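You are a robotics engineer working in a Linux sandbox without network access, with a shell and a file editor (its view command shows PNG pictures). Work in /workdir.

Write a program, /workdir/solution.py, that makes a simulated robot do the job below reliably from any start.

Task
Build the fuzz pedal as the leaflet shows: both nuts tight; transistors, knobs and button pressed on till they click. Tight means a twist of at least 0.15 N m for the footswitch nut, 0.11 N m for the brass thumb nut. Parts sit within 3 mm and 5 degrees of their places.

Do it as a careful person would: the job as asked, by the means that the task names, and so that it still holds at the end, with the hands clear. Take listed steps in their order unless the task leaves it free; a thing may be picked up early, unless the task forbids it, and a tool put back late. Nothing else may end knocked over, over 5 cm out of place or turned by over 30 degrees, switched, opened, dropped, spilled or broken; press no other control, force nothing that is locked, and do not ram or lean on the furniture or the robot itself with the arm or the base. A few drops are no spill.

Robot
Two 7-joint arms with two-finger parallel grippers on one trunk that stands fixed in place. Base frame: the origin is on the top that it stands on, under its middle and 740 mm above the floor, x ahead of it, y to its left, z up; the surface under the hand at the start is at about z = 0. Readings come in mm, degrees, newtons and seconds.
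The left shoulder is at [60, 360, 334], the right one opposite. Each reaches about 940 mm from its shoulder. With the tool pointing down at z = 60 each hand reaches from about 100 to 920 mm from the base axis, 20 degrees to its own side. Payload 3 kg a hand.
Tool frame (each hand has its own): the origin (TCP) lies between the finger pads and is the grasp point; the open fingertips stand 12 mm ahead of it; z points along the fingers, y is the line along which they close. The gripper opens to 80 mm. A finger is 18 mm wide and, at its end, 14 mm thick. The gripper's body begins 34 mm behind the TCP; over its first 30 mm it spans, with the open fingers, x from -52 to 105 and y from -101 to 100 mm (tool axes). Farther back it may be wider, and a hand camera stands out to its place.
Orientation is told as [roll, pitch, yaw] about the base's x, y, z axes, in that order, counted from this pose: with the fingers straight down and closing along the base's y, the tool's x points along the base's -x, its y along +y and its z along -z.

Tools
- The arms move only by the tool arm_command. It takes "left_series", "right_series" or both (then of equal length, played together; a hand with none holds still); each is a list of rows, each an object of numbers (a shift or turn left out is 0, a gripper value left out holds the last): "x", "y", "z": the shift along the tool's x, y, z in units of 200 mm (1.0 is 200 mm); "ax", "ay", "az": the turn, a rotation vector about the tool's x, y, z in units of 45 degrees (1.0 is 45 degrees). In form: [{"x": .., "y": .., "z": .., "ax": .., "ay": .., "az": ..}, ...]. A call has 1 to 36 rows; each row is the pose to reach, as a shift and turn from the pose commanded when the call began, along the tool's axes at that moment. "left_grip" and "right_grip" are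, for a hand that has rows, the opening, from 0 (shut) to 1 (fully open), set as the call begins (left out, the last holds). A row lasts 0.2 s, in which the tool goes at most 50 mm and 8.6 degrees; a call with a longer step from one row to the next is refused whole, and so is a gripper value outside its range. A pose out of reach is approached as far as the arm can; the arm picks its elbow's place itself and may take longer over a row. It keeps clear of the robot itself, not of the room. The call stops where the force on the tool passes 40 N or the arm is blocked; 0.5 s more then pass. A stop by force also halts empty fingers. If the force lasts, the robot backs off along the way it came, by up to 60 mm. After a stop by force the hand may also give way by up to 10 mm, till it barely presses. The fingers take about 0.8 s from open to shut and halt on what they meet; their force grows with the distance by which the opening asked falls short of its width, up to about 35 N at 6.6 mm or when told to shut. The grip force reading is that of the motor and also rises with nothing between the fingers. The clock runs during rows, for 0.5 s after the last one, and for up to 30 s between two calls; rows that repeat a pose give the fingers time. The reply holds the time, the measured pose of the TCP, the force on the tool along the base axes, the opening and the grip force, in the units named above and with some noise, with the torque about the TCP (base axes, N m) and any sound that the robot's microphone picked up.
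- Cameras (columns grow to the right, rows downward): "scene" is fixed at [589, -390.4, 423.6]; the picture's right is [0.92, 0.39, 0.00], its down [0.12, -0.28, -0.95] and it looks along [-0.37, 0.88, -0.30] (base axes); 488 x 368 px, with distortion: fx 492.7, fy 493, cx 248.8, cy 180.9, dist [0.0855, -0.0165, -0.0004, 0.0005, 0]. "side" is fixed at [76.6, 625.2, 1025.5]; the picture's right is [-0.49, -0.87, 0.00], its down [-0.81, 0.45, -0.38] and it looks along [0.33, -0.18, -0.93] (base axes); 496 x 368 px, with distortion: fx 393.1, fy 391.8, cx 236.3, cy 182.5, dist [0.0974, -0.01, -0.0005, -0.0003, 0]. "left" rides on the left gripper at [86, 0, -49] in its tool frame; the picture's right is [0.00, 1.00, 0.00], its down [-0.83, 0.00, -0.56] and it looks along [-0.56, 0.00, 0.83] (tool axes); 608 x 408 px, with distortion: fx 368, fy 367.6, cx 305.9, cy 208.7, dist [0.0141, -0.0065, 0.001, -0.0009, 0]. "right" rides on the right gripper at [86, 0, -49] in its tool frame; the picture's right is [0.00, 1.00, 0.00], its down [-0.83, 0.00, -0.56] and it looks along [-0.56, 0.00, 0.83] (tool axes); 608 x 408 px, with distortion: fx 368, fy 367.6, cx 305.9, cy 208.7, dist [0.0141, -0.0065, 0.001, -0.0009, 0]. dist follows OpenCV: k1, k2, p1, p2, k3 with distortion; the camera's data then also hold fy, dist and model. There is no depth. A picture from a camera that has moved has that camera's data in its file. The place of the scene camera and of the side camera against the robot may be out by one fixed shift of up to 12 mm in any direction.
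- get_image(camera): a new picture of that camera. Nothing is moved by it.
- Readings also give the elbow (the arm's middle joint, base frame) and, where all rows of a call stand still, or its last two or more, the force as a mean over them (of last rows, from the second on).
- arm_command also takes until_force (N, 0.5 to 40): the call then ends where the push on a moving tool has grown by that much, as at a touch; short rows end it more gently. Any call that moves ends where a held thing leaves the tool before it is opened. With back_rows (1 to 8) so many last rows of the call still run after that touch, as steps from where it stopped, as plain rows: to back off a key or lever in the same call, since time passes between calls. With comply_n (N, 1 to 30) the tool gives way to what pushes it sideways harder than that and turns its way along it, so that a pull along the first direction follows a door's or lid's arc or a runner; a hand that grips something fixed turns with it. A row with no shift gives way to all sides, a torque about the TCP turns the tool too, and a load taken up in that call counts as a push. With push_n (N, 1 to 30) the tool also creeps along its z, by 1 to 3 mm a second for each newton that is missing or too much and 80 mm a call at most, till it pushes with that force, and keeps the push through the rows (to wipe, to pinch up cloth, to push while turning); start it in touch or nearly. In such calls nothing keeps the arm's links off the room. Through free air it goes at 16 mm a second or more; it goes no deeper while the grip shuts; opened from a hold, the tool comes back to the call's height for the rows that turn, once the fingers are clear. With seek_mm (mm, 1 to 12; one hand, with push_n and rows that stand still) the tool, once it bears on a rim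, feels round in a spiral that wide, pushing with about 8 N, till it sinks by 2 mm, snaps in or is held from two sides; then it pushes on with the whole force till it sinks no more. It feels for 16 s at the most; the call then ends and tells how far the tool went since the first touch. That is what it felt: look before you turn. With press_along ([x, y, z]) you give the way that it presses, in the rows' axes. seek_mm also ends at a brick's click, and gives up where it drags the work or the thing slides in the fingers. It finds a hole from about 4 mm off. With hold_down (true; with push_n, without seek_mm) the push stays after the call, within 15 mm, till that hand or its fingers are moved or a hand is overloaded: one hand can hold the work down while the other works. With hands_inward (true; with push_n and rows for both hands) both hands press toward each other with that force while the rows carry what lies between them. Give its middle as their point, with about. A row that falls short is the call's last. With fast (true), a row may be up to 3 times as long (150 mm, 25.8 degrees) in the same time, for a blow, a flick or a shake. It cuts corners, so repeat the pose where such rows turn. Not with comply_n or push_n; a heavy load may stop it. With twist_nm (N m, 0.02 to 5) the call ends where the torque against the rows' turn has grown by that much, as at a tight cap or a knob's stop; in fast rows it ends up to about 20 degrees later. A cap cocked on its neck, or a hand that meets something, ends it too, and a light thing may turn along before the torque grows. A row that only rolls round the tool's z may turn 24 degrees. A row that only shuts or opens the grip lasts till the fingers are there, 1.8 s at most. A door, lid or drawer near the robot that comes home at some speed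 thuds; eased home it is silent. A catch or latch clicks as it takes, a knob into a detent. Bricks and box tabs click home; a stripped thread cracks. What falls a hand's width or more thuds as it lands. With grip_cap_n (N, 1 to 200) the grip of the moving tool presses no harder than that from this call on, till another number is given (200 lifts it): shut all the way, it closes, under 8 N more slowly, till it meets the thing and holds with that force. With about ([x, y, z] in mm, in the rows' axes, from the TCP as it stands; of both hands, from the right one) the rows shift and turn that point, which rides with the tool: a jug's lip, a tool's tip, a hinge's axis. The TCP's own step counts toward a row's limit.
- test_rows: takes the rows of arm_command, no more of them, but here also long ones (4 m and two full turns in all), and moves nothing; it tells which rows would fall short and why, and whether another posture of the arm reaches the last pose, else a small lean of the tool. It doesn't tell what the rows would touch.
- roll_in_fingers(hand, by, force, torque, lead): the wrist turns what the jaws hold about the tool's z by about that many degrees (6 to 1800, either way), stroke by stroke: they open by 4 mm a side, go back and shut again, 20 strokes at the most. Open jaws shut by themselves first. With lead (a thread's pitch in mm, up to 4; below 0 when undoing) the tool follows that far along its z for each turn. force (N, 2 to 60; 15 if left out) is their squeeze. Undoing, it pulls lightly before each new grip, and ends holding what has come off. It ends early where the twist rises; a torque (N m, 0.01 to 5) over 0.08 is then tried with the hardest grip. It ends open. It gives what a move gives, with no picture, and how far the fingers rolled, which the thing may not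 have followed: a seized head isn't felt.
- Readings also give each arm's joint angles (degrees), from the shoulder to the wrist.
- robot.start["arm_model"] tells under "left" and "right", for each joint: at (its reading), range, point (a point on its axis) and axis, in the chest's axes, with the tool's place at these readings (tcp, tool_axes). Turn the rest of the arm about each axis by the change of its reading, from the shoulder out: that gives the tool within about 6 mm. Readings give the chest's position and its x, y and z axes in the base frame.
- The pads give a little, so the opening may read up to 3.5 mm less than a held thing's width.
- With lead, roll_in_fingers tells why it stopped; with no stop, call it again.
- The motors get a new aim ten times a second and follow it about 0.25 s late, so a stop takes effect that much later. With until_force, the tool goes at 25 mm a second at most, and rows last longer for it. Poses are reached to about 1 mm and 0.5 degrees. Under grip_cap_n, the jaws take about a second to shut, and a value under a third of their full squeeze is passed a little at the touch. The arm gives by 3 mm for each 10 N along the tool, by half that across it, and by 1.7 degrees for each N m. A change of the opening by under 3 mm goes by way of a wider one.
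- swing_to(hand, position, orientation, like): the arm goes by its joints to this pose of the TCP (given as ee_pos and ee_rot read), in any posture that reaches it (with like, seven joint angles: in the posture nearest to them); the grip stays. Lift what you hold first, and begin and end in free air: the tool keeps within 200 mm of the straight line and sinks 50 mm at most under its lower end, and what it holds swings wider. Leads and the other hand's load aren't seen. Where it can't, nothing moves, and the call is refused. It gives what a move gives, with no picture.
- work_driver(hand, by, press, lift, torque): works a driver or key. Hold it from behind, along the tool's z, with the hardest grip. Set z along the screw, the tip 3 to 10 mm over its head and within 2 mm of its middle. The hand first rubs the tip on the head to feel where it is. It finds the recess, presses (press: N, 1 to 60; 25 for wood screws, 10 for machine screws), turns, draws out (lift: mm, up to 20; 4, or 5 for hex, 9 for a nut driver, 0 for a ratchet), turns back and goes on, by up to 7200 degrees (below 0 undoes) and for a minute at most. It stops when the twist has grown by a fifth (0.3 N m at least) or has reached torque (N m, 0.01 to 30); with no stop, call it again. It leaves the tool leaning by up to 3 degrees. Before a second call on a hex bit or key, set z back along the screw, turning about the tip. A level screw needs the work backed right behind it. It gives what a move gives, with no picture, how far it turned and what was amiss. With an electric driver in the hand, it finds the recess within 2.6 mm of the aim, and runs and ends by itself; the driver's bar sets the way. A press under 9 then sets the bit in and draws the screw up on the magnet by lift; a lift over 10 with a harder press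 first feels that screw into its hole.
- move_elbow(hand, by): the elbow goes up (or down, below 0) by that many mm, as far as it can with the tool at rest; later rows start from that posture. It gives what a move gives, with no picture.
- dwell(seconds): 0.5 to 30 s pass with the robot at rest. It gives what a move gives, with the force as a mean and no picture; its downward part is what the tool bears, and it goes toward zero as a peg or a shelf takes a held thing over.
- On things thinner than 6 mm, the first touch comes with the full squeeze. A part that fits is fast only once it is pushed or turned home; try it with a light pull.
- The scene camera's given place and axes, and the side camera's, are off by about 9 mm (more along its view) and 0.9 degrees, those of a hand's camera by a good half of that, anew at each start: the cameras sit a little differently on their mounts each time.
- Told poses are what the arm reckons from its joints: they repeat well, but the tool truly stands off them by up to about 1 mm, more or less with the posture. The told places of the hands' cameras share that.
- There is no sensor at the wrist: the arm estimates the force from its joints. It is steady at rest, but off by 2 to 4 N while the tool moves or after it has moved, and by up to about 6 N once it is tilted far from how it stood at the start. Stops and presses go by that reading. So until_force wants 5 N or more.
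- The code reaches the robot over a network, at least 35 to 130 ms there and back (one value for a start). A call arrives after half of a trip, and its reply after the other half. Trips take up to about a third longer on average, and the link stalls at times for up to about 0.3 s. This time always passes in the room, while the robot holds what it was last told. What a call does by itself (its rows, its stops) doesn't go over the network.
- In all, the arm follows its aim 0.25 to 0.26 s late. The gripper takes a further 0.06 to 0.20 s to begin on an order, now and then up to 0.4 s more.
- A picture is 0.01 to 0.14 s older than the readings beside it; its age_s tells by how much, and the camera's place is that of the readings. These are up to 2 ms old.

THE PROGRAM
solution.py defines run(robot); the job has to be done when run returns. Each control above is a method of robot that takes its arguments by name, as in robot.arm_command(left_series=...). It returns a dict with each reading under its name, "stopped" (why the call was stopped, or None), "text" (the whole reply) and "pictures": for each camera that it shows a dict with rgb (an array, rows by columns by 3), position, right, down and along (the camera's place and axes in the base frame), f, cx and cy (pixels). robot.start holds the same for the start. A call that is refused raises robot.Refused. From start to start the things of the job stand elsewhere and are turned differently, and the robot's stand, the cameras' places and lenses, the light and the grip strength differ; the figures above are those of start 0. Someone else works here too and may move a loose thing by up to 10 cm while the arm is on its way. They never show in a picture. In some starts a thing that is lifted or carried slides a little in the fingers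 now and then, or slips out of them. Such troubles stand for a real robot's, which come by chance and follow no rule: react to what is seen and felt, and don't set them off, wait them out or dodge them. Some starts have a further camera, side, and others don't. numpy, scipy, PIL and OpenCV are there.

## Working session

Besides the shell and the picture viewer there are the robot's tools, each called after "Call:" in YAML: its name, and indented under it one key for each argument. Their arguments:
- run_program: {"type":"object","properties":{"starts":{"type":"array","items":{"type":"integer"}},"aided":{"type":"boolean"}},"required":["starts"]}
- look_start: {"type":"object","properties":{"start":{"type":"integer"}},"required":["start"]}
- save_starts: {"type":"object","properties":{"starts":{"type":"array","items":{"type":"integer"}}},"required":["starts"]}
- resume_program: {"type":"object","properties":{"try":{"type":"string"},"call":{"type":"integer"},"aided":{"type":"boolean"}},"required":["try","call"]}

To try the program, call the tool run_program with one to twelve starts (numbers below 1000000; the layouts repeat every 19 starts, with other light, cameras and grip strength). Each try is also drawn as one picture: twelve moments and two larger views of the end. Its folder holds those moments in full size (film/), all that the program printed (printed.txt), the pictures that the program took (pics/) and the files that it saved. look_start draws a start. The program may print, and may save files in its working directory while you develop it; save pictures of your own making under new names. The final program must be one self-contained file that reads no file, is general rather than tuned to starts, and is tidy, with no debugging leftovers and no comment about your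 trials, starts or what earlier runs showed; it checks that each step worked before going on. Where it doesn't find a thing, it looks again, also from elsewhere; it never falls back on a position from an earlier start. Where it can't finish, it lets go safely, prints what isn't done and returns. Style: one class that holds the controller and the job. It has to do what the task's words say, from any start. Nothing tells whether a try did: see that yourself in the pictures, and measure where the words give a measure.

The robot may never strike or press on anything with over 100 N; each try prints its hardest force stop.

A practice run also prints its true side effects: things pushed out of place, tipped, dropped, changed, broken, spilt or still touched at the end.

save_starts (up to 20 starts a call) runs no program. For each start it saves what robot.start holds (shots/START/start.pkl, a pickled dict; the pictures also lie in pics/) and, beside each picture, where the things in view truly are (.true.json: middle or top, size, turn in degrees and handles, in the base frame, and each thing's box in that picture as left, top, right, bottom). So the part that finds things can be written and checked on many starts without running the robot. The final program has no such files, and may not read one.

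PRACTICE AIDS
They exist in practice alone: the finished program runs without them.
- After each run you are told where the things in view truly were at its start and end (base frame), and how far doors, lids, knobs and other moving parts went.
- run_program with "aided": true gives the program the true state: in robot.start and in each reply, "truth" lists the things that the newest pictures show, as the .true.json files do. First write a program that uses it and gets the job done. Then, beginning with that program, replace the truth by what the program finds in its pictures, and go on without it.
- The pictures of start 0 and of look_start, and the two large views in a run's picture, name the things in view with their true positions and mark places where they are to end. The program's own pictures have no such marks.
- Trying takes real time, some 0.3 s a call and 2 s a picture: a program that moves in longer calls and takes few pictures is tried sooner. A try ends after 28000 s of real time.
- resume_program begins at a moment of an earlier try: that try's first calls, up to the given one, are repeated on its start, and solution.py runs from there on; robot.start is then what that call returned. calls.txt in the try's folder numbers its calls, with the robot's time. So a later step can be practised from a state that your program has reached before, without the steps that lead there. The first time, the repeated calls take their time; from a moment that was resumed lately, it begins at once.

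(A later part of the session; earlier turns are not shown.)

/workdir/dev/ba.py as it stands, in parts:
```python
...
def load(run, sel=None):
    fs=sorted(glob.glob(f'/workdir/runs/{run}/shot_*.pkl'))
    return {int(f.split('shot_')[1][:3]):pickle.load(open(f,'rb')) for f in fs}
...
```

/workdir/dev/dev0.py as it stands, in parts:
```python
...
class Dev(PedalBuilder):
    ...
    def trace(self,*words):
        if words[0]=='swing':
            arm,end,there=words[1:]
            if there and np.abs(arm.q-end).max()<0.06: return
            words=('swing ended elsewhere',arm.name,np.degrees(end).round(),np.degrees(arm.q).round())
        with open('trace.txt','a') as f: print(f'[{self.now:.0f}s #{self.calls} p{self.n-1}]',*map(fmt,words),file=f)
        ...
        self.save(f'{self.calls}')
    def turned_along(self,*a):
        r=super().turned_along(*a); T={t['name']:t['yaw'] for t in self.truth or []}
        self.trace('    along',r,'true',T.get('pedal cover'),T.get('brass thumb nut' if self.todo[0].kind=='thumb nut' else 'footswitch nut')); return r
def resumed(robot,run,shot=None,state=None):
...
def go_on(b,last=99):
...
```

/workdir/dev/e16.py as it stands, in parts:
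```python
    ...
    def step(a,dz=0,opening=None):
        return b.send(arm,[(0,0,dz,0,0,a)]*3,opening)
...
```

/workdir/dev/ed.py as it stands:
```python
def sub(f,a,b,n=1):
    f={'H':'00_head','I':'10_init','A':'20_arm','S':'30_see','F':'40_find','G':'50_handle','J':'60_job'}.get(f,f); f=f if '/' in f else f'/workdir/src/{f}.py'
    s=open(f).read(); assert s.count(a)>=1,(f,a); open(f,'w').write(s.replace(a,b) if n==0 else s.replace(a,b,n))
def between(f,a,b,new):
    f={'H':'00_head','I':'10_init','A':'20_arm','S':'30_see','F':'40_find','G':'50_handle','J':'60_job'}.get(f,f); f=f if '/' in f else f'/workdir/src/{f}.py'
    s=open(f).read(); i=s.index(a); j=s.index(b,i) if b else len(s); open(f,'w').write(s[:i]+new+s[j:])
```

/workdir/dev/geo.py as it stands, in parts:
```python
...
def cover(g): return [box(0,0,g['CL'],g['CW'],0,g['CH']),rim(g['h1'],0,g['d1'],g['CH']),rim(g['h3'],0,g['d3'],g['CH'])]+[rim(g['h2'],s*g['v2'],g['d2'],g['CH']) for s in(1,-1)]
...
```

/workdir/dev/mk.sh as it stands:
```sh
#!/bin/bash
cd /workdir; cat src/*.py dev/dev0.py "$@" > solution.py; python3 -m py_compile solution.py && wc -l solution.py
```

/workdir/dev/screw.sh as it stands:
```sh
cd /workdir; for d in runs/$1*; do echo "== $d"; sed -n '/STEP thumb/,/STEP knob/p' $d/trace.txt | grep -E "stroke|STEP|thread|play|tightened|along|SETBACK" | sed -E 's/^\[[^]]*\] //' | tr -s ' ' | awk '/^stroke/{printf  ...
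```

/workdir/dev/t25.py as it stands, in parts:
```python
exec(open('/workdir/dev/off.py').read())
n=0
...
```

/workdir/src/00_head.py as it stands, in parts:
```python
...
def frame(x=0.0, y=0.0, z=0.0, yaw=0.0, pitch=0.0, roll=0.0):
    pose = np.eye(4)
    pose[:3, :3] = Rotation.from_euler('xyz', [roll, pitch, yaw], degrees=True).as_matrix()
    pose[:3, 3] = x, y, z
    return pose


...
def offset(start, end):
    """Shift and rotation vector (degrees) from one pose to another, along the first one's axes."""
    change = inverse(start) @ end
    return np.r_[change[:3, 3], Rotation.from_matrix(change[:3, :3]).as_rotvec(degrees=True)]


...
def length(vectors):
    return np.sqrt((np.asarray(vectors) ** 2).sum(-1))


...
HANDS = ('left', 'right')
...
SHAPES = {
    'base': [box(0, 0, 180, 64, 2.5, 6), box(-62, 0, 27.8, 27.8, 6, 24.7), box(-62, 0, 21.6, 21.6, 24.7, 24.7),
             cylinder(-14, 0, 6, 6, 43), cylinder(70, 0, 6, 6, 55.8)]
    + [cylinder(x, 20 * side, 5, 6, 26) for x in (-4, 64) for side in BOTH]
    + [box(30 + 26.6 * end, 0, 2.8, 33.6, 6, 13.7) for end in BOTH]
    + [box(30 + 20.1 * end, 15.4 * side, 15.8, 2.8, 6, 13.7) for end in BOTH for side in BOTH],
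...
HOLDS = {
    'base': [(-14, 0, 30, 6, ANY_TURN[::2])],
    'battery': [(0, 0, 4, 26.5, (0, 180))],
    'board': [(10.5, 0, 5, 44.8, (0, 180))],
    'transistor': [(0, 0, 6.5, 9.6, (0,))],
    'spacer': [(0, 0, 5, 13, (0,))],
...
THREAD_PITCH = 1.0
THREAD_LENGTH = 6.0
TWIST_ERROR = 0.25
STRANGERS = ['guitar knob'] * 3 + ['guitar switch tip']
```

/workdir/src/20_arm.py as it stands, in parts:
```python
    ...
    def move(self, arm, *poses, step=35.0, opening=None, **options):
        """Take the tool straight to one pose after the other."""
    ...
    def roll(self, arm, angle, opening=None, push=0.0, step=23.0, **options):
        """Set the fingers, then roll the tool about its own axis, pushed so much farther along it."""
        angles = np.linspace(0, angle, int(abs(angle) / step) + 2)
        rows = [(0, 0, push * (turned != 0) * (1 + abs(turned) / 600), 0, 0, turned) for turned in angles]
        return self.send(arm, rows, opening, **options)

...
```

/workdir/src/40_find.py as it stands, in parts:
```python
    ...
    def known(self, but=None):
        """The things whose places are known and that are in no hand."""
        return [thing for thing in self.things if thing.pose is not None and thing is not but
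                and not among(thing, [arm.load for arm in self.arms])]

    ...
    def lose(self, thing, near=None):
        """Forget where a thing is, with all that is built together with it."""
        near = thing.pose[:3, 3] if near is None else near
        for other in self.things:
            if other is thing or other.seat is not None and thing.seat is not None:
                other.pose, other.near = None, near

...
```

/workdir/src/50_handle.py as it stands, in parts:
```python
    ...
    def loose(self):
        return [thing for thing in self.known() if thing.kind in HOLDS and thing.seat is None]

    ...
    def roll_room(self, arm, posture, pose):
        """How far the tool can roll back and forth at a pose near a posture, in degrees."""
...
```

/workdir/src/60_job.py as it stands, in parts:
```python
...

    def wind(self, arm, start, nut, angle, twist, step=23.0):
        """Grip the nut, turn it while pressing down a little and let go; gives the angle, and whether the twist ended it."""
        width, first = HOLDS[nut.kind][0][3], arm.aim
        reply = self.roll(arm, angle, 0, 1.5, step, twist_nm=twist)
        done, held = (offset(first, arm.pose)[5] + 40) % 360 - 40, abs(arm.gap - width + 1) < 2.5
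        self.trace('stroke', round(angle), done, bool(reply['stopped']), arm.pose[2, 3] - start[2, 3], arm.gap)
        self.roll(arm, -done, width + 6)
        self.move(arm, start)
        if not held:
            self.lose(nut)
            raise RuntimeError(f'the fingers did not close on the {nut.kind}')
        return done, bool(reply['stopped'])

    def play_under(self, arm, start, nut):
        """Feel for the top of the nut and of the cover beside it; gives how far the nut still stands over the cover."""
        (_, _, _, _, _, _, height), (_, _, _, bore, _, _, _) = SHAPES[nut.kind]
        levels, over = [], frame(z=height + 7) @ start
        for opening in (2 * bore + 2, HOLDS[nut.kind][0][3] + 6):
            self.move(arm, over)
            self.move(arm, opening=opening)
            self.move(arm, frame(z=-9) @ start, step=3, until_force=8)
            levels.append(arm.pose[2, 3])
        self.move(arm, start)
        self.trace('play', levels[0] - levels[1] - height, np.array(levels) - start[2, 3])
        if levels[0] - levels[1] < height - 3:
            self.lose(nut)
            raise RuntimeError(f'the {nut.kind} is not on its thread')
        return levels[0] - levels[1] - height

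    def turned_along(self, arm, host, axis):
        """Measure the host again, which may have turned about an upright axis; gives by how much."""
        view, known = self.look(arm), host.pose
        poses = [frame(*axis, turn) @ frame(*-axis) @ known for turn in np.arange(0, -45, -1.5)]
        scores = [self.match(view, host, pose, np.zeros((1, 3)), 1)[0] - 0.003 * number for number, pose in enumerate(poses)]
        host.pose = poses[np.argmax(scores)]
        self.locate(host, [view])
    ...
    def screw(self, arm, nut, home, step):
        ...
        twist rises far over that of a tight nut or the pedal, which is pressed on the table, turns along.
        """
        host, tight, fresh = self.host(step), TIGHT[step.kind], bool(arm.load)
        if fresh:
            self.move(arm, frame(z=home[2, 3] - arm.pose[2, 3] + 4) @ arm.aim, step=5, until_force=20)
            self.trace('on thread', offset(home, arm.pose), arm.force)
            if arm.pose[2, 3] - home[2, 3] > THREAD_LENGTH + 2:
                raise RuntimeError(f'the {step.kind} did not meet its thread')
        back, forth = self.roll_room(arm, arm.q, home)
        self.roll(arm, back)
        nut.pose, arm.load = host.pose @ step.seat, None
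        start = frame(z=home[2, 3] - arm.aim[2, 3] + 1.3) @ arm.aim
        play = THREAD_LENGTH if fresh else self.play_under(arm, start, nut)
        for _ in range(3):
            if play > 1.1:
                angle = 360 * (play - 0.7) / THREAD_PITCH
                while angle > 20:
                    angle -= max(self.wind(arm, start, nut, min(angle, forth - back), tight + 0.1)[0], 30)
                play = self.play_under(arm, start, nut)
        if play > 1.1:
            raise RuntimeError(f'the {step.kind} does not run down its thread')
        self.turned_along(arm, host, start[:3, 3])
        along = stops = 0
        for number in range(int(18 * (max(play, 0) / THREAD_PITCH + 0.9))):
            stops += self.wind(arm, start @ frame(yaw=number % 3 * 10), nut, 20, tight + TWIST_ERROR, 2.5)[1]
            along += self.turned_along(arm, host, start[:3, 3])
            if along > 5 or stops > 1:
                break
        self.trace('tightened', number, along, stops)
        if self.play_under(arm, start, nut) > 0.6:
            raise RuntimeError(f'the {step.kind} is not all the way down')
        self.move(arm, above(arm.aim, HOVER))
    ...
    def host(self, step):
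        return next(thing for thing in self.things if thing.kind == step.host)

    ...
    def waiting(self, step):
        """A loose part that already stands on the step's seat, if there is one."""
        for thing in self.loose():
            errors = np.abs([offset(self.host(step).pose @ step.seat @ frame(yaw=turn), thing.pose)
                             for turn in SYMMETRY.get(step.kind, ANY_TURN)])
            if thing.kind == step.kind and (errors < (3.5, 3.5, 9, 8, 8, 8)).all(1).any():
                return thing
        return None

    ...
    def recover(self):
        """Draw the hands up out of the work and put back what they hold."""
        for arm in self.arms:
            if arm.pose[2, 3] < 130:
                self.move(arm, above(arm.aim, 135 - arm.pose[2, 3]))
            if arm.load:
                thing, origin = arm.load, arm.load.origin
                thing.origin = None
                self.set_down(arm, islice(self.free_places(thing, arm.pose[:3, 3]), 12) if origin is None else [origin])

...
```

```bash
cd /workdir; cat src/40_find.py
```

```text
    # ---------------------------------------------------------------- finding

    def colours(self, view, points):
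        """The picture's colours at the points, and which of the points are in it."""
        pixels = self.project(view, points.reshape(-1, 3))
        ahead = carry(inverse(view.tool @ view.arm.camera), points.reshape(-1, 3))[:, 2] > 20
        inside = self.framed(view, pixels, 1) & ahead
        columns, rows = np.round(pixels * inside[:, None]).astype(int).T
        return view.rgb[rows, columns].reshape(points.shape), inside.reshape(points.shape[:-1])

    def step_between(self, views, one, other, measure, full):
        """For each row of points, how much of it shows a step in a measure of colour from one side to the other."""
        total = 0
        for view in views:
            (first, seen), (second, seen_too) = self.colours(view, one), self.colours(view, other)
            total += (np.clip((measure(second) - measure(first)) / full, -1, 1) * seen * seen_too).mean(-1)
        return total

    def find_room(self, views):
        """Find the blue wall beside the table and the leaflet that stands on it."""
        def blueness(rgb):
            return (rgb[..., 2] - rgb[..., 0]) / (rgb.sum(-1) + 30)

        def brightness(rgb):
            return np.log(rgb.sum(-1) + 20)

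        ends = np.arange(480.0, 1100, 1.5)
        edge = np.stack(np.broadcast_arrays(np.arange(150.0, 620, 10), ends[:, None], 0), -1)
        steps = sum(self.step_between(views, edge - (0, gap, 0), edge + (0, gap, 0), blueness, 0.08) for gap in (2.5, 8, 30))
        self.wall = ends[steps.argmax()] + WALL_GAP

        def outline(inset):
            slope = np.array([np.sin(LEAFLET_LEAN), 0, np.cos(LEAFLET_LEAN)])
            return np.array([slope * inset + (0, across, 0) for across in np.linspace(-200, 200, 30)]
                            + [slope * up + (0, side * (210 - inset), 0) for side in BOTH for up in np.linspace(10, 280, 15)])

        best = (530, self.wall - 420, 0)
        for spans, pitch, inset in (((120, 200, 6), (8, 8, 3), 7), ((12, 16, 3), (2, 2, 1), 3)):
            axes = [np.arange(middle - span, middle + span + 0.1, step) for middle, span, step in zip(best, spans, pitch)]
            tries = np.stack(np.meshgrid(*axes), -1).reshape(-1, 3)
            poses = np.array([frame(yaw=yaw) for yaw in axes[2]])[np.searchsorted(axes[2], tries[:, 2])]
            poses[:, :2, 3] = tries[:, :2]
            steps = self.step_between(views, carry(poses, outline(-inset)), carry(poses, outline(inset)), brightness, 0.3)
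            best = tries[steps.argmax()]
        self.leaflet = frame(best[0] - 3, best[1], 0, best[2])
        self.trace('room', self.wall, best, steps.max())

    def look_round(self):
        """Raise the hands over all that stands on the table, then look for the wall and the leaflet."""
        left = self.arms[0]
        for arm in self.arms:
            self.move(arm, frame(z=max(0, 400 - arm.pose[2, 3])) @ arm.aim)
            if arm.pose[0, 3] > 560:
                self.move(arm, frame(560 - arm.pose[0, 3]) @ arm.aim)
        self.wall = max(self.wall, left.pose[1, 3] + 115)
        views = []
        for yaw in (0, 90):
            poses = [frame(x, y, z, yaw + turn) @ DOWN for x in (330, 380) for y in (250, 300) for z in (400, 440)
                     for turn in (-10, 0, 10)]
            if self.go(left, poses) is not None:
                views.append(self.look(left))
        self.find_room(views)
        return views

    @staticmethod
    def camera_pose(picture):
        pose = frame(*picture['position'])
        pose[:3, :3] = Rotation.from_matrix(np.c_[picture['right'], picture['down'], picture['along']]).as_matrix()
        return pose

    def open_to(self, eye, spots):
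        """Which spots on the table are not behind an arm's column, the mast or the leaflet."""
        rays = spots[:, None] + np.array([0.02, 0.06, 0.12, 0.2, 0.3, 0.45, 0.6, 0.8])[:, None] * (eye - spots)[:, None]
        gaps = [length(rays[..., :2] - arm.shoulder[:2]) - 70 for arm in self.arms]
        return np.min(gaps + [self.room_gap(rays)], (0, 2)) > 0

    def table_spots(self, middle=None, radius=np.inf, pitch=25):
        """Spots of the table where parts may lie, near a point if one is given."""
        spots = np.array([(x, y, 8.0) for x in np.arange(20, self.leaflet[0, 3] + 80, pitch)
                          for y in np.arange(self.wall - 30, self.wall - 720, -pitch)])
        near = True if middle is None else length(spots[:, :2] - middle[:2]) < radius
        return spots[(self.room_gap(spots) > 8) & near]

    def survey(self, spots, turn=0):
        """Take pictures till nearly all of the spots have been seen from two sides."""
        cells = np.unique(np.round(spots[:, :2] / 120), axis=0) * 120
        choices = []
        for arm in self.arms:
            poses = [self.aimed(arm, np.r_[cell, 0], (0, -45, 310), yaw + turn, lean)
                     for cell in cells for yaw in range(0, 360, 45) for lean in (8, 26)]
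            view = self.blank(arm)
            for cost, number, posture in self.options(arm, poses, margin=25):
                view.tool = poses[number]
                eye = (view.tool @ arm.camera)[:3, 3]
                pixels = self.project(view, spots)
                seen = self.framed(view, pixels * (1, 1.2), 22) & (length(spots - eye) < 1.5 * eye[2])
                seen[seen] = self.open_to(eye, spots[seen])
                sides = (eye - spots) / length(eye - spots)[:, None]
                choices.append(SimpleNamespace(arm=arm, posture=posture, cost=cost, seen=seen, sides=sides))
        taken, views = [], []
        while choices and len(views) < 16:
            def gain(choice):
                known = sum(old.seen * np.clip(length(old.sides - choice.sides) / 0.5, 0.2, 0.55) for old in taken) + 0 * choice.seen
                worth = (choice.seen * np.where(known == 0, 2, known < 0.6)).sum()
                return worth / (4 + 0.5 * choice.cost + length(choice.posture - choice.arm.q) + 2 * self.idle(choice.arm)) * (worth > 7)
            gains = [gain(choice) for choice in choices]
            if max(gains) == 0:
                break
            choice = choices.pop(int(np.argmax(gains)))
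            if self.travel(choice.arm, choice.posture):
                taken.append(choice)
                views.append(self.look(choice.arm))
        self.trace('survey', len(views), [t.arm.name[0] for t in taken], np.bincount(sum(t.seen for t in taken)))
        return views

    @staticmethod
    def tints(view):
        """For each colour, how surely (0 to 255) each pixel has it, judged against the grey of the table."""
        if view.tints is None:
            rgb = view.rgb + 4
            small = cv2.resize(view.rgb, None, fx=0.25, fy=0.25, interpolation=cv2.INTER_AREA).astype(np.uint8)
            around = cv2.resize(cv2.medianBlur(small, 21), rgb.shape[1::-1]).astype(np.float32) + 4
            cast = np.median(rgb[::8, ::8] / rgb[::8, ::8].mean(2, keepdims=True), (0, 1))
            red, green, blue = np.moveaxis(np.log(rgb / cast), -1, 0)
            ratio = np.log(rgb / around)
            level = ratio.mean(2)

            def ramp(values, low, high):
                return np.clip((values - low) / (high - low), 0, 1)

            tints = {'red': ramp(red - green, 0.25, 0.5) * ramp(green - blue, 0.45, 0.25),
                     'yellow': ramp(green - blue, 0.3, 0.6) * ramp(red - green, -0.05, 0.08),
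                     'green': ramp(green - red, 0.12, 0.3) * ramp(green - blue, 0, 0.1),
                     'blue': ramp(blue - red, 0.3, 0.6) * ramp(blue - green, 0.1, 0.25),
                     'dark': ramp(level, -0.15, -0.5), 'light': ramp(level, 0.05, 0.25),
                     'odd': ramp(np.abs(level) + 2 * np.ptp(ratio, axis=2), 0.1, 0.35)}
            tints.update({'not ' + name: 1 - values for name, values in tints.items()})
            tints['plain'] = 1 - np.max([tints[name] for name in ('red', 'yellow', 'green', 'blue')], 0)
            view.tints = {name: (255 * values).astype(np.uint8) for name, values in tints.items()}
        return view.tints

    def tinted(self, view, colour, points):
        pixels = self.project(view, points)
        inside = self.framed(view, pixels, 1)
        columns, rows = np.moveaxis(np.round(pixels).astype(int) * inside[..., None], -1, 0)
        return np.where(inside, self.tints(view)[colour][rows, columns] / 255, 0.5)

    def painted(self, view, way, poses, least=0.0):
        """How well the picture has the colours of a thing that rests in some way at each of the poses."""
        scores, grounds = np.ones(len(poses)), poses @ inverse(way.rest)
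        for colour, patch in way.paint:
            points, live = self.edges([patch], max(patch[3] / 4, 4))[:, :3], scores > least
            scores[live] *= 0.1 + 0.9 * self.tinted(view, colour, carry(grounds[live], points)).mean(-1)
        return scores

    def ways_to_rest(self, thing, spots):
        """How a thing may rest near the spots: on which points, in which attitude, and what colours it then shows."""
        kind, level = thing.kind, np.eye(4)
        table, paint = spots * (1, 1, 0), PAINT[kind]
        if thing.seat is not None and any(other.seat is not None for other in self.things[1:]):
            ways = [(table + (0, 0, thing.seat[2, 3]), level, paint)]
        else:
            ways = [(table, level, paint + PAINT_ALONE[kind])]
        if thing.near is not None and kind not in LARGE:
            tops = [carry(other.pose, np.array([(x, y, top) for x in np.arange(12 - a, a, 20) for y in np.arange(12 - b, b, 20)]))
                    for other in self.known() if other.kind in LARGE and length(other.pose[:3, 3] - spots).min() < 60
                    for _, _, _, a, b, _, top in SHAPES[other.kind][:1]]
            ways += [(points, level, paint) for points in tops]
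            if kind != 'battery':
                rest, colour = on_side(kind), paint[0][0]
                long, wide, middle = -2 * rest[0, 3], 2 * rest[2, 3], rest[2, 3]
                paint = [(colour, rim(0, 0, 3, middle)), (colour, box(0, 0, long - 4, wide - 5, middle, middle))]
                ways += [(table, rest, paint + [('not ' + colour, box(0, 0, long + 14, wide + 14, middle, middle))])]
                ways += [(points, rest, paint) for points in tops]
        return [SimpleNamespace(kind=kind, points=points, rest=rest, paint=paint) for points, rest, paint in ways]

    def proposals(self, view, way):
        """The poses at which the picture looks most like a thing that rests in some way, with their scores."""
        colour, (_, x, y, radius, _, z, _) = way.paint[0]
        turns = range(0, 360 // len(SYMMETRY[way.kind]), 6) if way.kind in SYMMETRY else (0,)
        turns = turns if upright(way.rest) else range(0, 180, 15)
        steps = np.arange(-12, 12.1, 4 if way.kind in SYMMETRY else 2)
        spots = way.points + (0, 0, 8)
        shown = self.in_sight(view, spots) & self.open_to((view.tool @ view.arm.camera)[:3, 3], spots)
        points = (way.points[shown, None] + [(u, v, 0) for u in steps for v in steps]).reshape(-1, 3)
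        for u, v in ((radius, 0), (0, radius)):
            points = points[self.tinted(view, colour, points[:, None] + [(u, v, z), (-u, -v, z)]).max(1, initial=0) > 0.55]
        points = points[::len(points) * len(turns) // 30000 + 1]
        poses = np.tile([frame(yaw=turn) @ frame(-x, -y) @ way.rest for turn in turns], (len(points), 1, 1))
        poses[:, :3, 3] += np.repeat(points, len(turns), 0)
        scores, found = self.painted(view, way, poses, 0.2), []
        while len(found) < (3 if way.kind in SYMMETRY else 6) and scores.max(initial=0) > 0.2:
            found.append((scores.max(), poses[scores.argmax()]))
            scores[length(poses[:, :3, 3] - found[-1][1][:3, 3]) < 16] = 0
        return found

    @staticmethod
    def search_turns(thing):
        return SEARCH_TURNS.get(thing.kind, (0,)) if upright(thing.pose) else range(-15, 16, 5)

    def judge(self, way, pose, views):
        """Fit a thing near the pose in each view that shows it; gives it with a score, from 0 to 1, for its likeness."""
        thing, results, label = SimpleNamespace(kind=way.kind, pose=pose, score=0.0), [], 0.0
        middle = carry(pose, np.array([[0, 0, 8.0]]))
        for view in views:
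            eye = (view.tool @ view.arm.camera)[:3, 3]
            if not (self.framed(view, self.project(view, middle), 14)[0] and self.in_sight(view, middle + (0, 0, 4))[0]
                    and self.open_to(eye, middle)[0]):
                continue
            thing.pose = pose
            self.search(view, thing, 6 if view.arm.calibrated else 14, self.search_turns(thing))
            share, count = self.fit([thing], [view], self.sliding(thing, 3, 0 if view.arm.calibrated else 8, 3), reaches=(3, 1.5, 1.5))
            paint = self.painted(view, way, thing.pose[None])[0]
            results.append((share * np.sqrt(paint), (count + 1) / length(eye - middle[0]) ** 2, thing.pose))
            if thing.kind == 'battery':
                reds = self.colours(view, carry(thing.pose, np.array([LABEL, LABEL * (-1, -1, 1)])))[0][..., 0].sum(1)
                label += share * (reds[0] - reds[1]) / (reds.sum() + 1)
        if results:
            scores, weights, poses = map(np.array, zip(*results))
            best = poses[np.argmax(scores ** 3 * weights)]
            thing.pose = frame(z=pose[2, 3] - best[2, 3]) @ best @ frame(yaw=180 * (label < 0))
            thing.score = np.average(scores, weights=weights * scores + 1e-12) * len(scores) / (len(scores) + 0.3)
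            if view.arm.calibrated:
                thing.score /= 1 + (np.average(length(poses[:, :2, 3] - best[:2, 3]), weights=weights * scores + 1e-12) / 7) ** 2
        return thing

    def overlaps(self, thing):
        """Whether a known thing at the same level takes up the place of this one."""
        def ground(one):
            return one.pose if upright(one.pose) else one.pose @ inverse(on_side(one.kind))

        for other in self.known(thing):
            for one, two in ((thing, other), (other, thing)):
                form, _, _, a, b, _, _ = SHAPES[one.kind][0]
                x, y, z = np.abs((inverse(ground(one)) @ ground(two))[:3, 3])
                if z < 1 + 4 * (one.kind not in LARGE and two.kind not in LARGE) and (
                        solid(x - a, y - b) < 4 if form == 'box' else np.hypot(x, y) < a + 4):
                    return True
        return False

    def sightings(self, thing, views, spots):
        """The things like this one that the views may show near the spots or, if it was lost, in a seat."""
        found = []
        for way in self.ways_to_rest(thing, spots):
            tried = []
            for _, pose in sorted((each for view in views for each in self.proposals(view, way)), key=lambda each: -each[0]):
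                if len(tried) < (10 if len(way.points) > 30 else 4) and not self.overlaps(SimpleNamespace(kind=way.kind, pose=pose)) and all(
                        length(offset(pose, old) * (1, 1, 1, 0.3, 0.3, 0.5)) > 9 for old in tried):
                    tried.append(pose)
            if not upright(way.rest):
                tried += [pose @ inverse(way.rest) @ frame(yaw=180) @ way.rest for pose in tried]
            found += [self.judge(way, pose, views) for pose in tried]
        step = self.todo[0]
        if thing.near is not None and thing.kind == step.kind and self.host(step).pose is not None:
            way = SimpleNamespace(kind=thing.kind, rest=np.eye(4), paint=PAINT[thing.kind])
            found += [self.judge(way, self.host(step).pose @ step.seat @ frame(z=z), views)
                      for z in {'lay': (0,), 'press': (1, 4), 'screw': (1, 4, 7)}[step.way]]
        return found

    def agreement(self, thing, pose, views):
        """How well the edges of all that is built together with a thing fit the views, with the thing at the pose."""
        self.put(thing, pose)
        return sum(self.match(view, part, part.pose, np.zeros((1, 3)), 0)[0]
                   for view in views for part in self.known() if part.seat is not None)

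    def detect(self, things, views, spots):
        """Give a pose to those of the things that the views show near the spots."""
        for kinds in (LARGE, ('battery', 'footswitch'), PAINT.keys() - SYMMETRY.keys()):
            wanted = {thing.kind: thing for thing in things if thing.kind in kinds and thing.pose is None}
            candidates = [each for thing in wanted.values() for each in self.sightings(thing, views, spots)]
            for candidate in sorted(candidates, key=lambda candidate: -candidate.score):
                thing = next((thing for thing in things if thing.kind == candidate.kind and thing.pose is None), None)
                if thing and candidate.score > 0.4 and not self.overlaps(candidate):
                    poses = [candidate.pose @ frame(yaw=turn) for turn in (0, 180)[:1 + (thing.kind == 'cover' and thing.seat is not None)]]
                    self.put(thing, max(poses, key=lambda pose: self.agreement(thing, pose, views)) if poses[1:] else poses[0])
                    self.trace('found', candidate.kind, candidate.score, thing.pose[:3, 3], heading(thing.pose), upright(thing.pose))
            self.candidates = getattr(self, 'candidates', []) + candidates

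    def known(self, but=None):
        """The things whose places are known and that are in no hand."""
        return [thing for thing in self.things if thing.pose is not None and thing is not but
                and not among(thing, [arm.load for arm in self.arms])]

    def put(self, thing, pose):
        """Note a thing's place, and that of all that is built together with it."""
        thing.pose = pose
        if thing.seat is not None:
            for other in self.things:
                if other.seat is not None:
                    other.pose = pose @ inverse(thing.seat) @ other.seat

    def lose(self, thing, near=None):
        """Forget where a thing is, with all that is built together with it."""
        near = thing.pose[:3, 3] if near is None else near
        for other in self.things:
            if other is thing or other.seat is not None and thing.seat is not None:
                other.pose, other.near = None, near

    def missing(self):
        """The parts to look for: the lost loose ones, and the topmost large one of a lost pedal."""
        lost = [thing for thing in self.things if thing.pose is None and thing.kind in HOLDS]
        built = [thing for kind in LARGE for thing in lost if thing.kind == kind and thing.seat is not None]
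        return built[:1] + [thing for thing in lost if thing.seat is None]

    def find_all(self):
        """Look the whole table over, and calibrate the cameras on a large part."""
        views = self.look_round()
        spots = self.table_spots()
        close = self.survey(spots)
        self.detect([thing for thing in self.things if thing.kind in LARGE], close, spots)
        for arm in sorted(self.arms, key=lambda arm: arm is not close[-1].arm):
            if any(view.arm is arm for view in close):
                self.calibrate(arm)
        self.find_room([view for view in views + close if view.arm.calibrated] or views)
        for thing in self.things:
            thing.pose = None
        self.detect(self.things, close, spots)

    def find_missing(self):
        """Look for lost parts, first round where they were and then all over the table."""
        for radius, turn in ((135, 0), (np.inf, 15), (np.inf, 30)):
            if self.missing():
                spots = np.unique(np.vstack([self.table_spots(thing.near, radius) for thing in self.missing()]), axis=0)
                views = self.survey(spots, turn)
                self.detect(self.missing() + [thing for thing in self.things if thing.kind not in HOLDS], views, spots)
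        if self.missing():
            raise RuntimeError(f'the {self.missing()[0].kind} is nowhere to be seen')
```

```bash
cd /workdir; sed -n 222,240p runs/044_start102/trace.txt | cut -c1-700; grep -il "crack" runs/*/trace.txt runs/*/printed.txt 2>/dev/null; sed -n 1,5p runs/044_start102/calls.txt; grep -n "" runs/044_start102/calls.txt | sed -n 600,616p | cut -c1-260
```

```text
[839s #341 p66] stroke 20 19.89 False -3.44 15.40
[842s #344 p67] locate cover 0.83 100 [-0.26 -0.62 -0.07 -0.    0.   -0.12]
[842s #344 p67]     along 0.12 true -76.00 -10.00
[846s #345 p67] stroke 20 19.79 False -3.54 15.40
[848s #348 p68] locate cover 0.88 98 [-0.12  0.01 -0.02 -0.   -0.   -0.43]
[848s #348 p68]     along 0.43 true -77.00 -24.00
[852s #349 p68] stroke 20 19.89 False -3.54 15.40
[855s #352 p69] locate cover 0.83 98 [-0.29  0.71 -0.08  0.    0.   -0.87]
[855s #352 p69]     along 0.87 true -78.00 -36.00
[858s #353 p69] stroke 20 19.89 False -3.44 15.40
[860s #356 p70] locate cover 0.87 93 [-0.46  0.43  0.   -0.    0.   -0.15]
[860s #356 p70]     along 0.15 true -78.00 -37.00
[864s #357 p70] stroke 20 19.99 False -3.34 15.10
[864s #358 p70]   > arm_command {'left_grip': 0.275} stopped in row 1 (left hand): the force on the tool passed its limit at 40 N (the readings are from after the stop); the commanded pose is now the measured one | stops so far: 1, the hardest at 40 N
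[864s #358 p70] SETBACK the hand was stopped on its way
[868s #361 p71] locate cover 0.92 182 [ 0.1  -0.48  0.09  0.   -0.   -0.26]
[870s #363 p72] locate cover 0.73 263 [-0.16  0.1   0.26  0.   -0.   -0.01]
[871s #364 p72] over [ -0.17  -0.25 -10.94  -0.    -0.1   -0.08]
[881s #372 p72] play 0.90 [ 7.14 -3.76]
1 1.0 s arm_command
2 2.1 s arm_command
3 2.9 s arm_command
4 5.1 s swing_to
5 6.4 s swing_to
600:600 848.5 s arm_command
601:601 848.5 s get_image
602:602 852.5 s arm_command
603:603 853.9 s arm_command
604:604 855.1 s arm_command
605:605 855.1 s get_image
606:606 858.3 s arm_command
607:607 859.5 s arm_command
608:608 860.5 s arm_command
609:609 860.5 s get_image
610:610 863.5 s arm_command
611:611 864.4 s arm_command
612:612 866.2 s arm_command
613:613 868.3 s swing_to
614:614 868.3 s get_image
615:615 870.1 s arm_command
616:616 870.1 s get_image
```

```bash
cd /workdir; grep -E "stroke|play" runs/044_start102/trace.txt | sed -E 's/^\[[^]]*\] //' | awk '/^stroke/{printf "%s ", $5; next}{printf "\n%s\n", $0}' | head -12 | cut -c1-400; sed -n 610,612p runs/044_start102/calls.txt; ls runs/044_start102 | grep -v shot_ | head
```

```text
3.45 -0.75 -0.15 -0.45 -0.25 -0.05 -0.05 0.15 -0.05 -0.45 -0.55 -0.55 -0.05 -0.05 0.15 
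play 1.60 [ 8.05 -3.55]
-0.15 -0.85 -0.95 
play 0.80 [ 7.35 -3.45]
-0.15 -0.95 -0.85 -1.35 -0.55 -1.05 -1.55 -1.05 -0.75 -1.55 -1.55 -1.75 -1.65 -1.75 -1.45 -1.85 -2.45 -2.65 -2.15 -2.45 -2.85 -2.95 -2.25 -2.65 -2.75 -2.75 -3.25 -3.45 -3.45 -3.65 
play 0.80 [ 7.25 -3.55]

play 1.00 [ 7.66 -3.34]
-0.74 -0.94 -0.64 -0.84 -0.84 -0.94 -1.04 -1.24 -1.44 -1.54 -1.24 -1.64 -2.14 -1.84 -2.04 -2.04 -2.04 -1.84 -2.34 -2.54 -2.44 -2.74 -2.54 -2.64 -3.04 -3.04 -3.14 -2.94 -3.44 -3.54 -3.54 -3.44 -3.34 
play 0.90 [ 7.14 -3.76]
-0.46 -0.36 -0.86 -0.66 -0.86 -1.06 -1.06 -1.46 -1.26 -1.26 -1.06 -1.46 -1.36 -1.56 -1.56 -1.76 -1.86 -1.96 -2.06 -1.96 -2.56 -2.26 -2.26 -2.46 -3.26 -2.86 -2.96 -3.06 -3.16 -3.36 -3.26 -3.36 
play 1.00 [ 7.34 -3.66]
610 863.5 s arm_command
611 864.4 s arm_command
612 866.2 s arm_command
calls.txt
film
film.png
pics
printed.txt
solution.py
trace.txt
```

```bash
cd /workdir; cat > /tmp/p1.py <<'EOF'
import sys; sys.path.insert(0,'/workdir/dev')
from ed import *
between('J','    def wind(self','    def turned_along','''    def wind(self, arm, start, nut, angle, twist, step=23.0):
        """Grip the nut, turn it while pressing down a little and let go; gives the angle, and whether the twist ended it."""
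        width, first = HOLDS[nut.kind][0][3], arm.aim
        reply = self.roll(arm, angle, 0, 1.5, step, twist_nm=twist)
        done, held = (offset(first, arm.pose)[5] + 40) % 360 - 40, abs(arm.gap - width + 1) < 2.5
        self.trace('stroke', round(angle), done, bool(reply['stopped']), arm.pose[2, 3] - start[2, 3], arm.gap)
        self.roll(arm, -done, width + 6)
        arm.aim = arm.pose
        self.move(arm, start)
        if not held:
            self.doubt(nut, f'the fingers did not close on the {nut.kind}')
        return done, bool(reply['stopped'])

    def doubt(self, nut, reason):
        nut.seat = None
        self.lose(nut)
        raise RuntimeError(reason)

    def play_under(self, arm, start, nut):
        """Feel for the top of the nut and of the cover beside it; gives how far the nut still stands over the cover."""
        (_, _, _, _, _, _, height), (_, _, _, bore, _, _, _) = SHAPES[nut.kind]
        levels, over = [], frame(z=height + 7) @ start
        for opening in (2 * bore + 2, HOLDS[nut.kind][0][3] + 6):
            self.move(arm, over)
            self.move(arm, opening=opening)
            self.move(arm, frame(z=-9) @ start, step=3, until_force=8)
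            levels.append(arm.pose[2, 3])
        self.move(arm, start)
        play = levels[0] - levels[1] - height - NUT_CROWN
        self.trace('play', play, np.array(levels) - start[2, 3])
        if play < -3:
            self.doubt(nut, f'the {nut.kind} is not on its thread')
        return play

''')
between('J','        back, forth = self.roll_room(arm, arm.q, home)\n        self.roll','        for _ in range(3):\n            if play','''        back, forth = self.roll_room(arm, arm.q, home)
        self.roll(arm, back)
        nut.pose, nut.seat, arm.load = host.pose @ step.seat, host.seat @ step.seat, None
        start = frame(z=1) @ home @ frame(yaw=back)
        play = THREAD_LENGTH if fresh else self.play_under(arm, start, nut)
''')
sub('J',"int(18 * (max(play, 0) / THREAD_PITCH + 0.9))","int(18 * max(play, 0) / THREAD_PITCH) + 32")
sub('J','''        """A loose part that already stands on the step's seat, if there is one."""
        for thing in self.loose():''','''        """A part that already stands on the step's seat, if there is one."""
        for thing in self.known():''')
sub('J','''            if arm.pose[2, 3] < 130:
''','''            if arm.pose[2, 3] < 130:
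                if not arm.load:
                    self.move(arm, opening=arm.gap + 6)
''')
sub('H',"THREAD_LENGTH = 6.0\n","THREAD_LENGTH = 6.0\nNUT_CROWN = 0.9\n")
EOF
python3 /tmp/p1.py; cat > dev/e22.py <<'EOF'
def run(robot):
    import os
    s=int(os.getcwd().rsplit('start',1)[1]) if 'start' in os.getcwd() else None
    print(os.getcwd())
    go_on(resumed(robot,'040_start102',state=253),9)
EOF
bash dev/mk.sh dev/e22.py; ls runs/040_start96/state* runs/040_start107/state* runs/040_start98/state*; grep -E "STEP|saved" runs/040_start107/trace.txt | cut -c1-60;  grep -E "STEP|saved" runs/040_start98/trace.txt | cut -c1-60
```

```text
1897 solution.py
runs/040_start107/state_103.pkl
runs/040_start107/state_123.pkl
runs/040_start107/state_143.pkl
runs/040_start107/state_163.pkl
runs/040_start107/state_201.pkl
runs/040_start107/state_219.pkl
runs/040_start107/state_340.pkl
runs/040_start107/state_65.pkl
runs/040_start107/state_83.pkl
runs/040_start96/state_110.pkl
runs/040_start96/state_129.pkl
runs/040_start96/state_147.pkl
runs/040_start96/state_165.pkl
runs/040_start96/state_183.pkl
runs/040_start96/state_216.pkl
runs/040_start96/state_248.pkl
runs/040_start96/state_266.pkl
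runs/040_start96/state_435.pkl
runs/040_start96/state_516.pkl
runs/040_start96/state_534.pkl
runs/040_start96/state_555.pkl
runs/040_start96/state_574.pkl
runs/040_start98/state_117.pkl
runs/040_start98/state_137.pkl
runs/040_start98/state_155.pkl
runs/040_start98/state_173.pkl
runs/040_start98/state_209.pkl
runs/040_start98/state_227.pkl
runs/040_start98/state_246.pkl
runs/040_start98/state_279.pkl
runs/040_start98/state_338.pkl
runs/040_start98/state_445.pkl
runs/040_start98/state_478.pkl
runs/040_start98/state_513.pkl
runs/040_start98/state_547.pkl
[78s #46 p20] ==== STEP battery
[133s #65 p26] saved 65
[133s #65 p26] ==== STEP board
[153s #83 p32] saved 83
[153s #83 p32] ==== STEP transistor
[175s #103 p38] saved 103
[175s #103 p38] ==== STEP transistor
[199s #123 p44] saved 123
[199s #123 p44] ==== STEP spacer
[221s #143 p50] saved 143
[221s #143 p50] ==== STEP spacer
[243s #163 p56] saved 163
[243s #163 p56] ==== STEP footswitch
[294s #201 p70] saved 201
[294s #201 p70] ==== STEP cover
[316s #219 p76] saved 219
[316s #219 p76] ==== STEP thumb nut
[497s #340 p95] saved 340
[497s #340 p95] ==== STEP footswitch nut
[117s #67 p28] ==== STEP battery
[215s #117 p42] saved 117
[215s #117 p42] ==== STEP board
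[238s #137 p48] saved 137
[238s #137 p48] ==== STEP transistor
[255s #155 p54] saved 155
[255s #155 p54] ==== STEP transistor
[272s #173 p60] saved 173
[272s #173 p60] ==== STEP spacer
[317s #209 p71] saved 209
[317s #209 p71] ==== STEP spacer
[336s #227 p77] saved 227
[336s #227 p77] ==== STEP footswitch
[357s #246 p83] saved 246
[357s #246 p83] ==== STEP cover
[405s #279 p93] saved 279
[405s #279 p93] ==== STEP thumb nut
[509s #338 p100] saved 338
[509s #338 p100] ==== STEP footswitch nut
[681s #445 p111] saved 445
[681s #445 p111] ==== STEP knob
[722s #478 p121] saved 478
[722s #478 p121] ==== STEP knob
[763s #513 p131] saved 513
[763s #513 p131] ==== STEP button
[796s #547 p137] saved 547
```

```bash
cd /workdir; cat >> dev/dev0.py <<'EOF'
def auto(robot,prefix):
    import glob
    best=None
    for f in glob.glob(f'/workdir/runs/{prefix}*/state_*.pkl'):
        d=pickle.load(open(f,'rb')); e=sum(length(a[3][:3,3]-robot.start[h+'_ee_pos']) for a,h in zip(d['arms'],HANDS))
        if not best or e<best[0]: best=(e,f)
    run,st=best[1].split('/')[-2:]; print(run,st,round(best[0],1))
    return resumed(robot,run,state=st[6:-4])
EOF
cat > dev/e22.py <<'EOF'
def run(robot):
    go_on(auto(robot,'040'),9)
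EOF
bash dev/mk.sh dev/e22.py
```

```text
1902 solution.py
```

Call:
resume_program:
  try: "040_start98"
  call: 279
  aided: true

```text
start 98: the program ran to its end; ended at 1118 s after 473 calls; force stops 2, the hardest at 40 N; side effects: none; picture: runs/045_start98/film.png
truly, at the start (base frame, mm): pedal base middle [286.0, 208.0, 29.0], turned 92.0 degrees; pedal battery middle [435.0, 274.0, 9.0], turned 29.0 degrees; fuzz circuit board middle [233.0, -33.0, 18.0], turned -178.0 degrees; spacer middle [384.0, 61.0, 9.0], turned -169.0 degrees; spacer middle [409.0, 177.0, 9.0], turned 39.0 degrees; footswitch middle [482.0, -78.0, 25.0], turned -169.0 degrees; pedal cover middle [378.0, 412.0, 22.0], turned -155.0 degrees; transistor middle [299.0, 20.0, 8.0], turned -33.0 degrees; transistor middle [473.0, 194.0, 8.0], turned -154.0 degrees; pedal knob middle [97.0, 189.0, 8.0], turned 20.0 degrees; footswitch nut middle [409.0, 129.0, 5.0], turned -113.0 degrees; brass thumb nut middle [438.0, 219.0, 6.0], turned 35.0 degrees; footswitch button middle [195.0, 306.0, 6.0], turned -13.0 degrees; pedal leaflet middle [601.0, 221.0, 133.0], turned -88.0 degrees; switch tip middle [436.0, -135.0, 9.0], turned -90.0 degrees; control knob middle [366.0, -135.0, 8.0], turned -90.0 degrees
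truly, at the end (base frame, mm): pedal base middle [283.0, 210.0, 29.0], turned 91.0 degrees; pedal battery middle [253.0, 209.0, 15.0], turned 91.0 degrees; fuzz circuit board middle [256.0, 210.0, 44.0], turned 91.0 degrees; spacer middle [297.0, 211.0, 37.0], turned 42.0 degrees; spacer middle [213.0, 209.0, 37.0], turned 88.0 degrees; footswitch middle [345.0, 212.0, 43.0], turned -179.0 degrees; pedal cover middle [282.0, 210.0, 28.0], turned 92.0 degrees; transistor middle [274.0, 197.0, 36.0], turned -17.0 degrees; transistor middle [273.0, 224.0, 36.0], turned -92.0 degrees; pedal knob middle [97.0, 189.0, 8.0], turned 20.0 degrees; footswitch nut middle [345.0, 212.0, 53.0], turned -135.0 degrees; brass thumb nut middle [213.0, 208.0, 54.0], turned 108.0 degrees; footswitch button middle [367.0, -1.0, 6.0], turned 17.0 degrees; pedal leaflet middle [601.0, 221.0, 133.0], turned -88.0 degrees; control knob middle [366.0, -135.0, 8.0], turned -90.0 degrees; control knob middle [301.0, -135.0, 8.0], turned -90.0 degrees
040_start98 state_279.pkl 1.7
setbacks 2
```

Call:
resume_program:
  try: "040_start102"
  call: 253
  aided: true

```text
start 102: the program ran to its end; ended at 1012 s after 441 calls; force stops 0; side effects: none; picture: runs/046_start102/film.png
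truly, at the start (base frame, mm): pedal base middle [396.0, 163.0, 29.0], turned -75.0 degrees; pedal battery middle [237.0, 137.0, 9.0], turned -152.0 degrees; fuzz circuit board middle [250.0, 36.0, 18.0], turned -88.0 degrees; spacer middle [337.0, -62.0, 9.0], turned -91.0 degrees; spacer middle [150.0, -6.0, 9.0], turned 130.0 degrees; footswitch middle [455.0, 51.0, 25.0], turned 74.0 degrees; pedal cover middle [347.0, 288.0, 22.0], turned 84.0 degrees; transistor middle [229.0, 264.0, 8.0], turned -97.0 degrees; pedal knob middle [258.0, 198.0, 8.0], turned 38.0 degrees; transistor middle [330.0, 28.0, 8.0], turned -139.0 degrees; pedal knob middle [175.0, 315.0, 8.0], turned -80.0 degrees; footswitch nut middle [89.0, 228.0, 5.0], turned 80.0 degrees; brass thumb nut middle [372.0, 363.0, 6.0], turned -13.0 degrees; footswitch button middle [436.0, 357.0, 6.0], turned 138.0 degrees; pedal leaflet middle [613.0, 176.0, 133.0], turned -89.0 degrees; switch tip middle [436.0, -135.0, 9.0], turned -90.0 degrees
truly, at the end (base frame, mm): pedal base middle [397.0, 165.0, 29.0], turned -76.0 degrees; fuzz circuit board middle [423.0, 172.0, 44.0], turned -76.0 degrees; footswitch middle [337.0, 150.0, 43.0], turned 102.0 degrees; pedal cover middle [397.0, 166.0, 28.0], turned -76.0 degrees; pedal knob middle [258.0, 198.0, 8.0], turned 38.0 degrees; pedal knob middle [175.0, 315.0, 8.0], turned -80.0 degrees; footswitch nut middle [337.0, 150.0, 53.0], turned 55.0 degrees; footswitch button middle [436.0, 357.0, 6.0], turned 138.0 degrees; pedal leaflet middle [613.0, 176.0, 133.0], turned -89.0 degrees; control knob middle [366.0, -135.0, 8.0], turned -90.0 degrees; control knob middle [301.0, -135.0, 8.0], turned -90.0 degrees; switch tip middle [436.0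, -135.0, 9.0], turned -90.0 degrees; control knob middle [236.0, -135.0, 8.0], turned -90.0 degrees; black pickup middle [396.0, -205.0, 16.0], turned -94.0 degrees; cream pickup middle [266.0, -205.0, 16.0], turned -85.0 degrees
040_start102 state_253.pkl 1.7
setbacks 0
```

```bash
cd /workdir; bash dev/screw.sh 045 2000; bash dev/screw.sh 046 2000
```

```text
== runs/045_start98

 STEP thumb nut | on thread [ 0.33 0.11 -6.49 0.1 0.1 0.25] [-1.4 -2.6 7.8] 280 280 280 | SETBACK the hand was stopped on its way | play 3.70 [12.52 -2.08] 150 150 150 150 150 150 150 26 | play 0.60 [ 9.52 -1.98] (93/20) 20 (93/-1) 20 (93/-22) 20 (93/-42) 20 (93/-61) 20 (93/-82) 20 (93/-102) 20 (93/-121) 20 (93/-141) 20 (93/-161) 20 (93/179) 20 (92/159) 20 (93/138) 20 (92/127) 19 (92/120) 19 (92/115) 19 (92/115) 20 (93/115) 19 (93/114) 20 (93/114) 20 (93/114) 20 (92/113) 19 (92/113) 20 (92/113) 19 (92/112) 19 (92/112) 20 (93/112) 20 (93/112) 20 (92/111) 20 (92/111) 19 (92/111) 19 (92/110) 20 (92/110) 19 (92/110) 20 (92/110) 20 (92/109) 20 (92/109) 19 (92/109) 19 (92/109) 20 (92/109) 19 (92/108) 20 (92/108) 20 (92/108) | tightened 41 0.73 0 | play 0.10 [ 9.02 -1.98] 
 STEP footswitch nut | on thread [ 0.19 -0.25 -5.98 0.1 0.1 -0.22] [-2.3 -3.4 7.4] 279 280 280 280 281 280 224 | SETBACK the hand was stopped on its way | play 0.60 [ 7.77 -2.13] (92/169) 20 (92/150) 20 (92/131) 19 (92/111) 20 (92/91) 20 (92/75) 20 (92/55) 20 (92/35) 19 (92/17) 20 (92/-2) 20 (93/-22) 20 (92/-42) 20 (92/-61) 20 (93/-80) 20 (93/-100) 20 (93/-113) 20 (93/-121) 19 (93/-128) 19 (93/-128) 20 (93/-128) 20 (93/-129) 20 (93/-129) 20 (93/-129) 19 (93/-130) 20 (93/-130) 20 (93/-130) 19 (93/-130) 20 (92/-131) 20 (92/-131) 20 (92/-131) 20 (92/-132) 20 (92/-132) 20 (92/-132) 19 (92/-132) 19 (92/-133) 20 (92/-133) 20 (92/-133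) 20 (92/-133) 20 (92/-133) 19 (92/-134) 20 (92/-134) 20 (92/-134) 20 (92/-135) | tightened 41 0.24 0 | play -0.40 [ 7.07 -1.83] 

== runs/046_start102

 STEP thumb nut | on thread [ 0.02 -0.41 -6.09 -0. 0. 0.14] [-2.9 -2.7 5.9] 129 130 130 130 130 130 130 130 130 130 130 130 130 130 81 | play 0.60 [ 8.29 -3.21] (-75/-80) 20 (-74/-101) 20 (-75/-120) 20 (-75/-140) 20 (-75/-162) 20 (-75/179) 20 (-75/159) 20 (-75/138) 20 (-75/119) 20 (-75/98) 20 (-75/77) 20 (-75/58) 20 (-75/38) 20 (-75/18) 20 (-75/8) 19 (-75/4) 20 (-75/3) 20 (-75/3) 20 (-75/2) 20 (-75/2) 20 (-75/2) 20 (-75/2) 19 (-75/1) 19 (-75/1) 20 (-75/1) 20 (-75/0) 20 (-75/0) 20 (-75/0) 20 (-75/-1) 20 (-75/-1) 19 (-75/-1) 20 (-75/-1) 20 (-75/-2) 20 (-75/-2) 20 (-75/-2) 20 (-75/-3) 20 (-75/-3) 20 (-75/-3) 20 (-75/-3) 20 (-76/-3) 19 (-75/-4) 20 (-75/-4) 20 (-75/-4) | tightened 41 0.82 0 | play 0.10 [ 7.69 -3.31] 
 STEP footswitch nut | on thread [-0.34 0.03 -6.09 -0.1 -0. 0.14] [-1.5 -1.6 4.4] 279 280 280 280 280 280 225 | play -0.10 [ 6.09 -3.11] (-76/-18) 20 (-76/-37) 20 (-76/-57) 20 (-76/-75) 20 (-76/-94) 20 (-76/-114) 20 (-76/-133) 20 (-76/-153) 19 (-76/-172) 20 (-76/169) 20 (-76/149) 20 (-76/130) 20 (-76/110) 20 (-76/92) 20 (-76/73) 20 (-75/60) 20 (-75/59) 20 (-75/59) 20 (-76/58) 20 (-76/58) 20 (-76/58) 19 (-76/57) 20 (-76/57) 20 (-76/57) 19 (-76/57) 20 (-76/56) 20 (-76/56) 19 (-76/56) 19 (-76/56) 20 (-76/55) 19 (-76/55) 20 (-76/55) 20 (-76/55) | tightened 31 0.27 0 | play -0.20 [ 5.69 -3.41] 
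```

```bash
cd /workdir; grep -nE -B4 -A3 "SETBACK" runs/045_start98/trace.txt | cut -c1-330
```

```text
16-[426s #16 p4] stroke 280 280.55 False 1.99 15.10
17-[435s #19 p4] stroke 280 280.85 False -1.01 15.20
18-[443s #22 p4] stroke 280 280.65 False -1.31 15.30
19-[447s #23 p4]   > arm_command {'right_grip': 0.275} stopped in row 13 (right hand): the force on the tool passed its limit at 40 N (the readings are from after the stop); the commanded pose is now the measured one | stops so far: 1, the hardest at 40 N
20:[447s #23 p4] SETBACK the hand was stopped on its way
21-[452s #27 p5] locate cover 0.93 206 [ 0.37 -1.96 -0.61 -0.    0.    0.22]
22-[454s #29 p6] locate cover 0.80 356 [-0.04 -0.02 -0.62 -0.   -0.   -0.02]
23-[455s #30 p6] over [ -0.02  -0.21 -11.02  -0.     0.1    0.15]
--
184-[825s #274 p54] stroke 280 281.28 False -1.62 22.80
185-[832s #277 p54] stroke 280 280.98 False -2.32 23.20
186-[840s #280 p54] stroke 224 224.98 False -2.02 23.20
187-[842s #281 p54]   > arm_command {'right_grip': 0.375} stopped in row 6 (right hand): the force on the tool passed its limit at 40 N (the readings are from after the stop); the commanded pose is now the measured one | stops so far: 2, the hardest at 40 N
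188:[842s #281 p54] SETBACK the hand was stopped on its way
189-[846s #285 p55] locate cover 0.96 227 [ 0.08 -0.45 -0.49  0.    0.    0.44]
190-[848s #287 p56] locate cover 0.92 421 [-0.02 -0.   -0.67  0.   -0.   -0.01]
191-[849s #288 p56] over [  0.25   0.29 -22.77   0.     0.1   -0.18]
```

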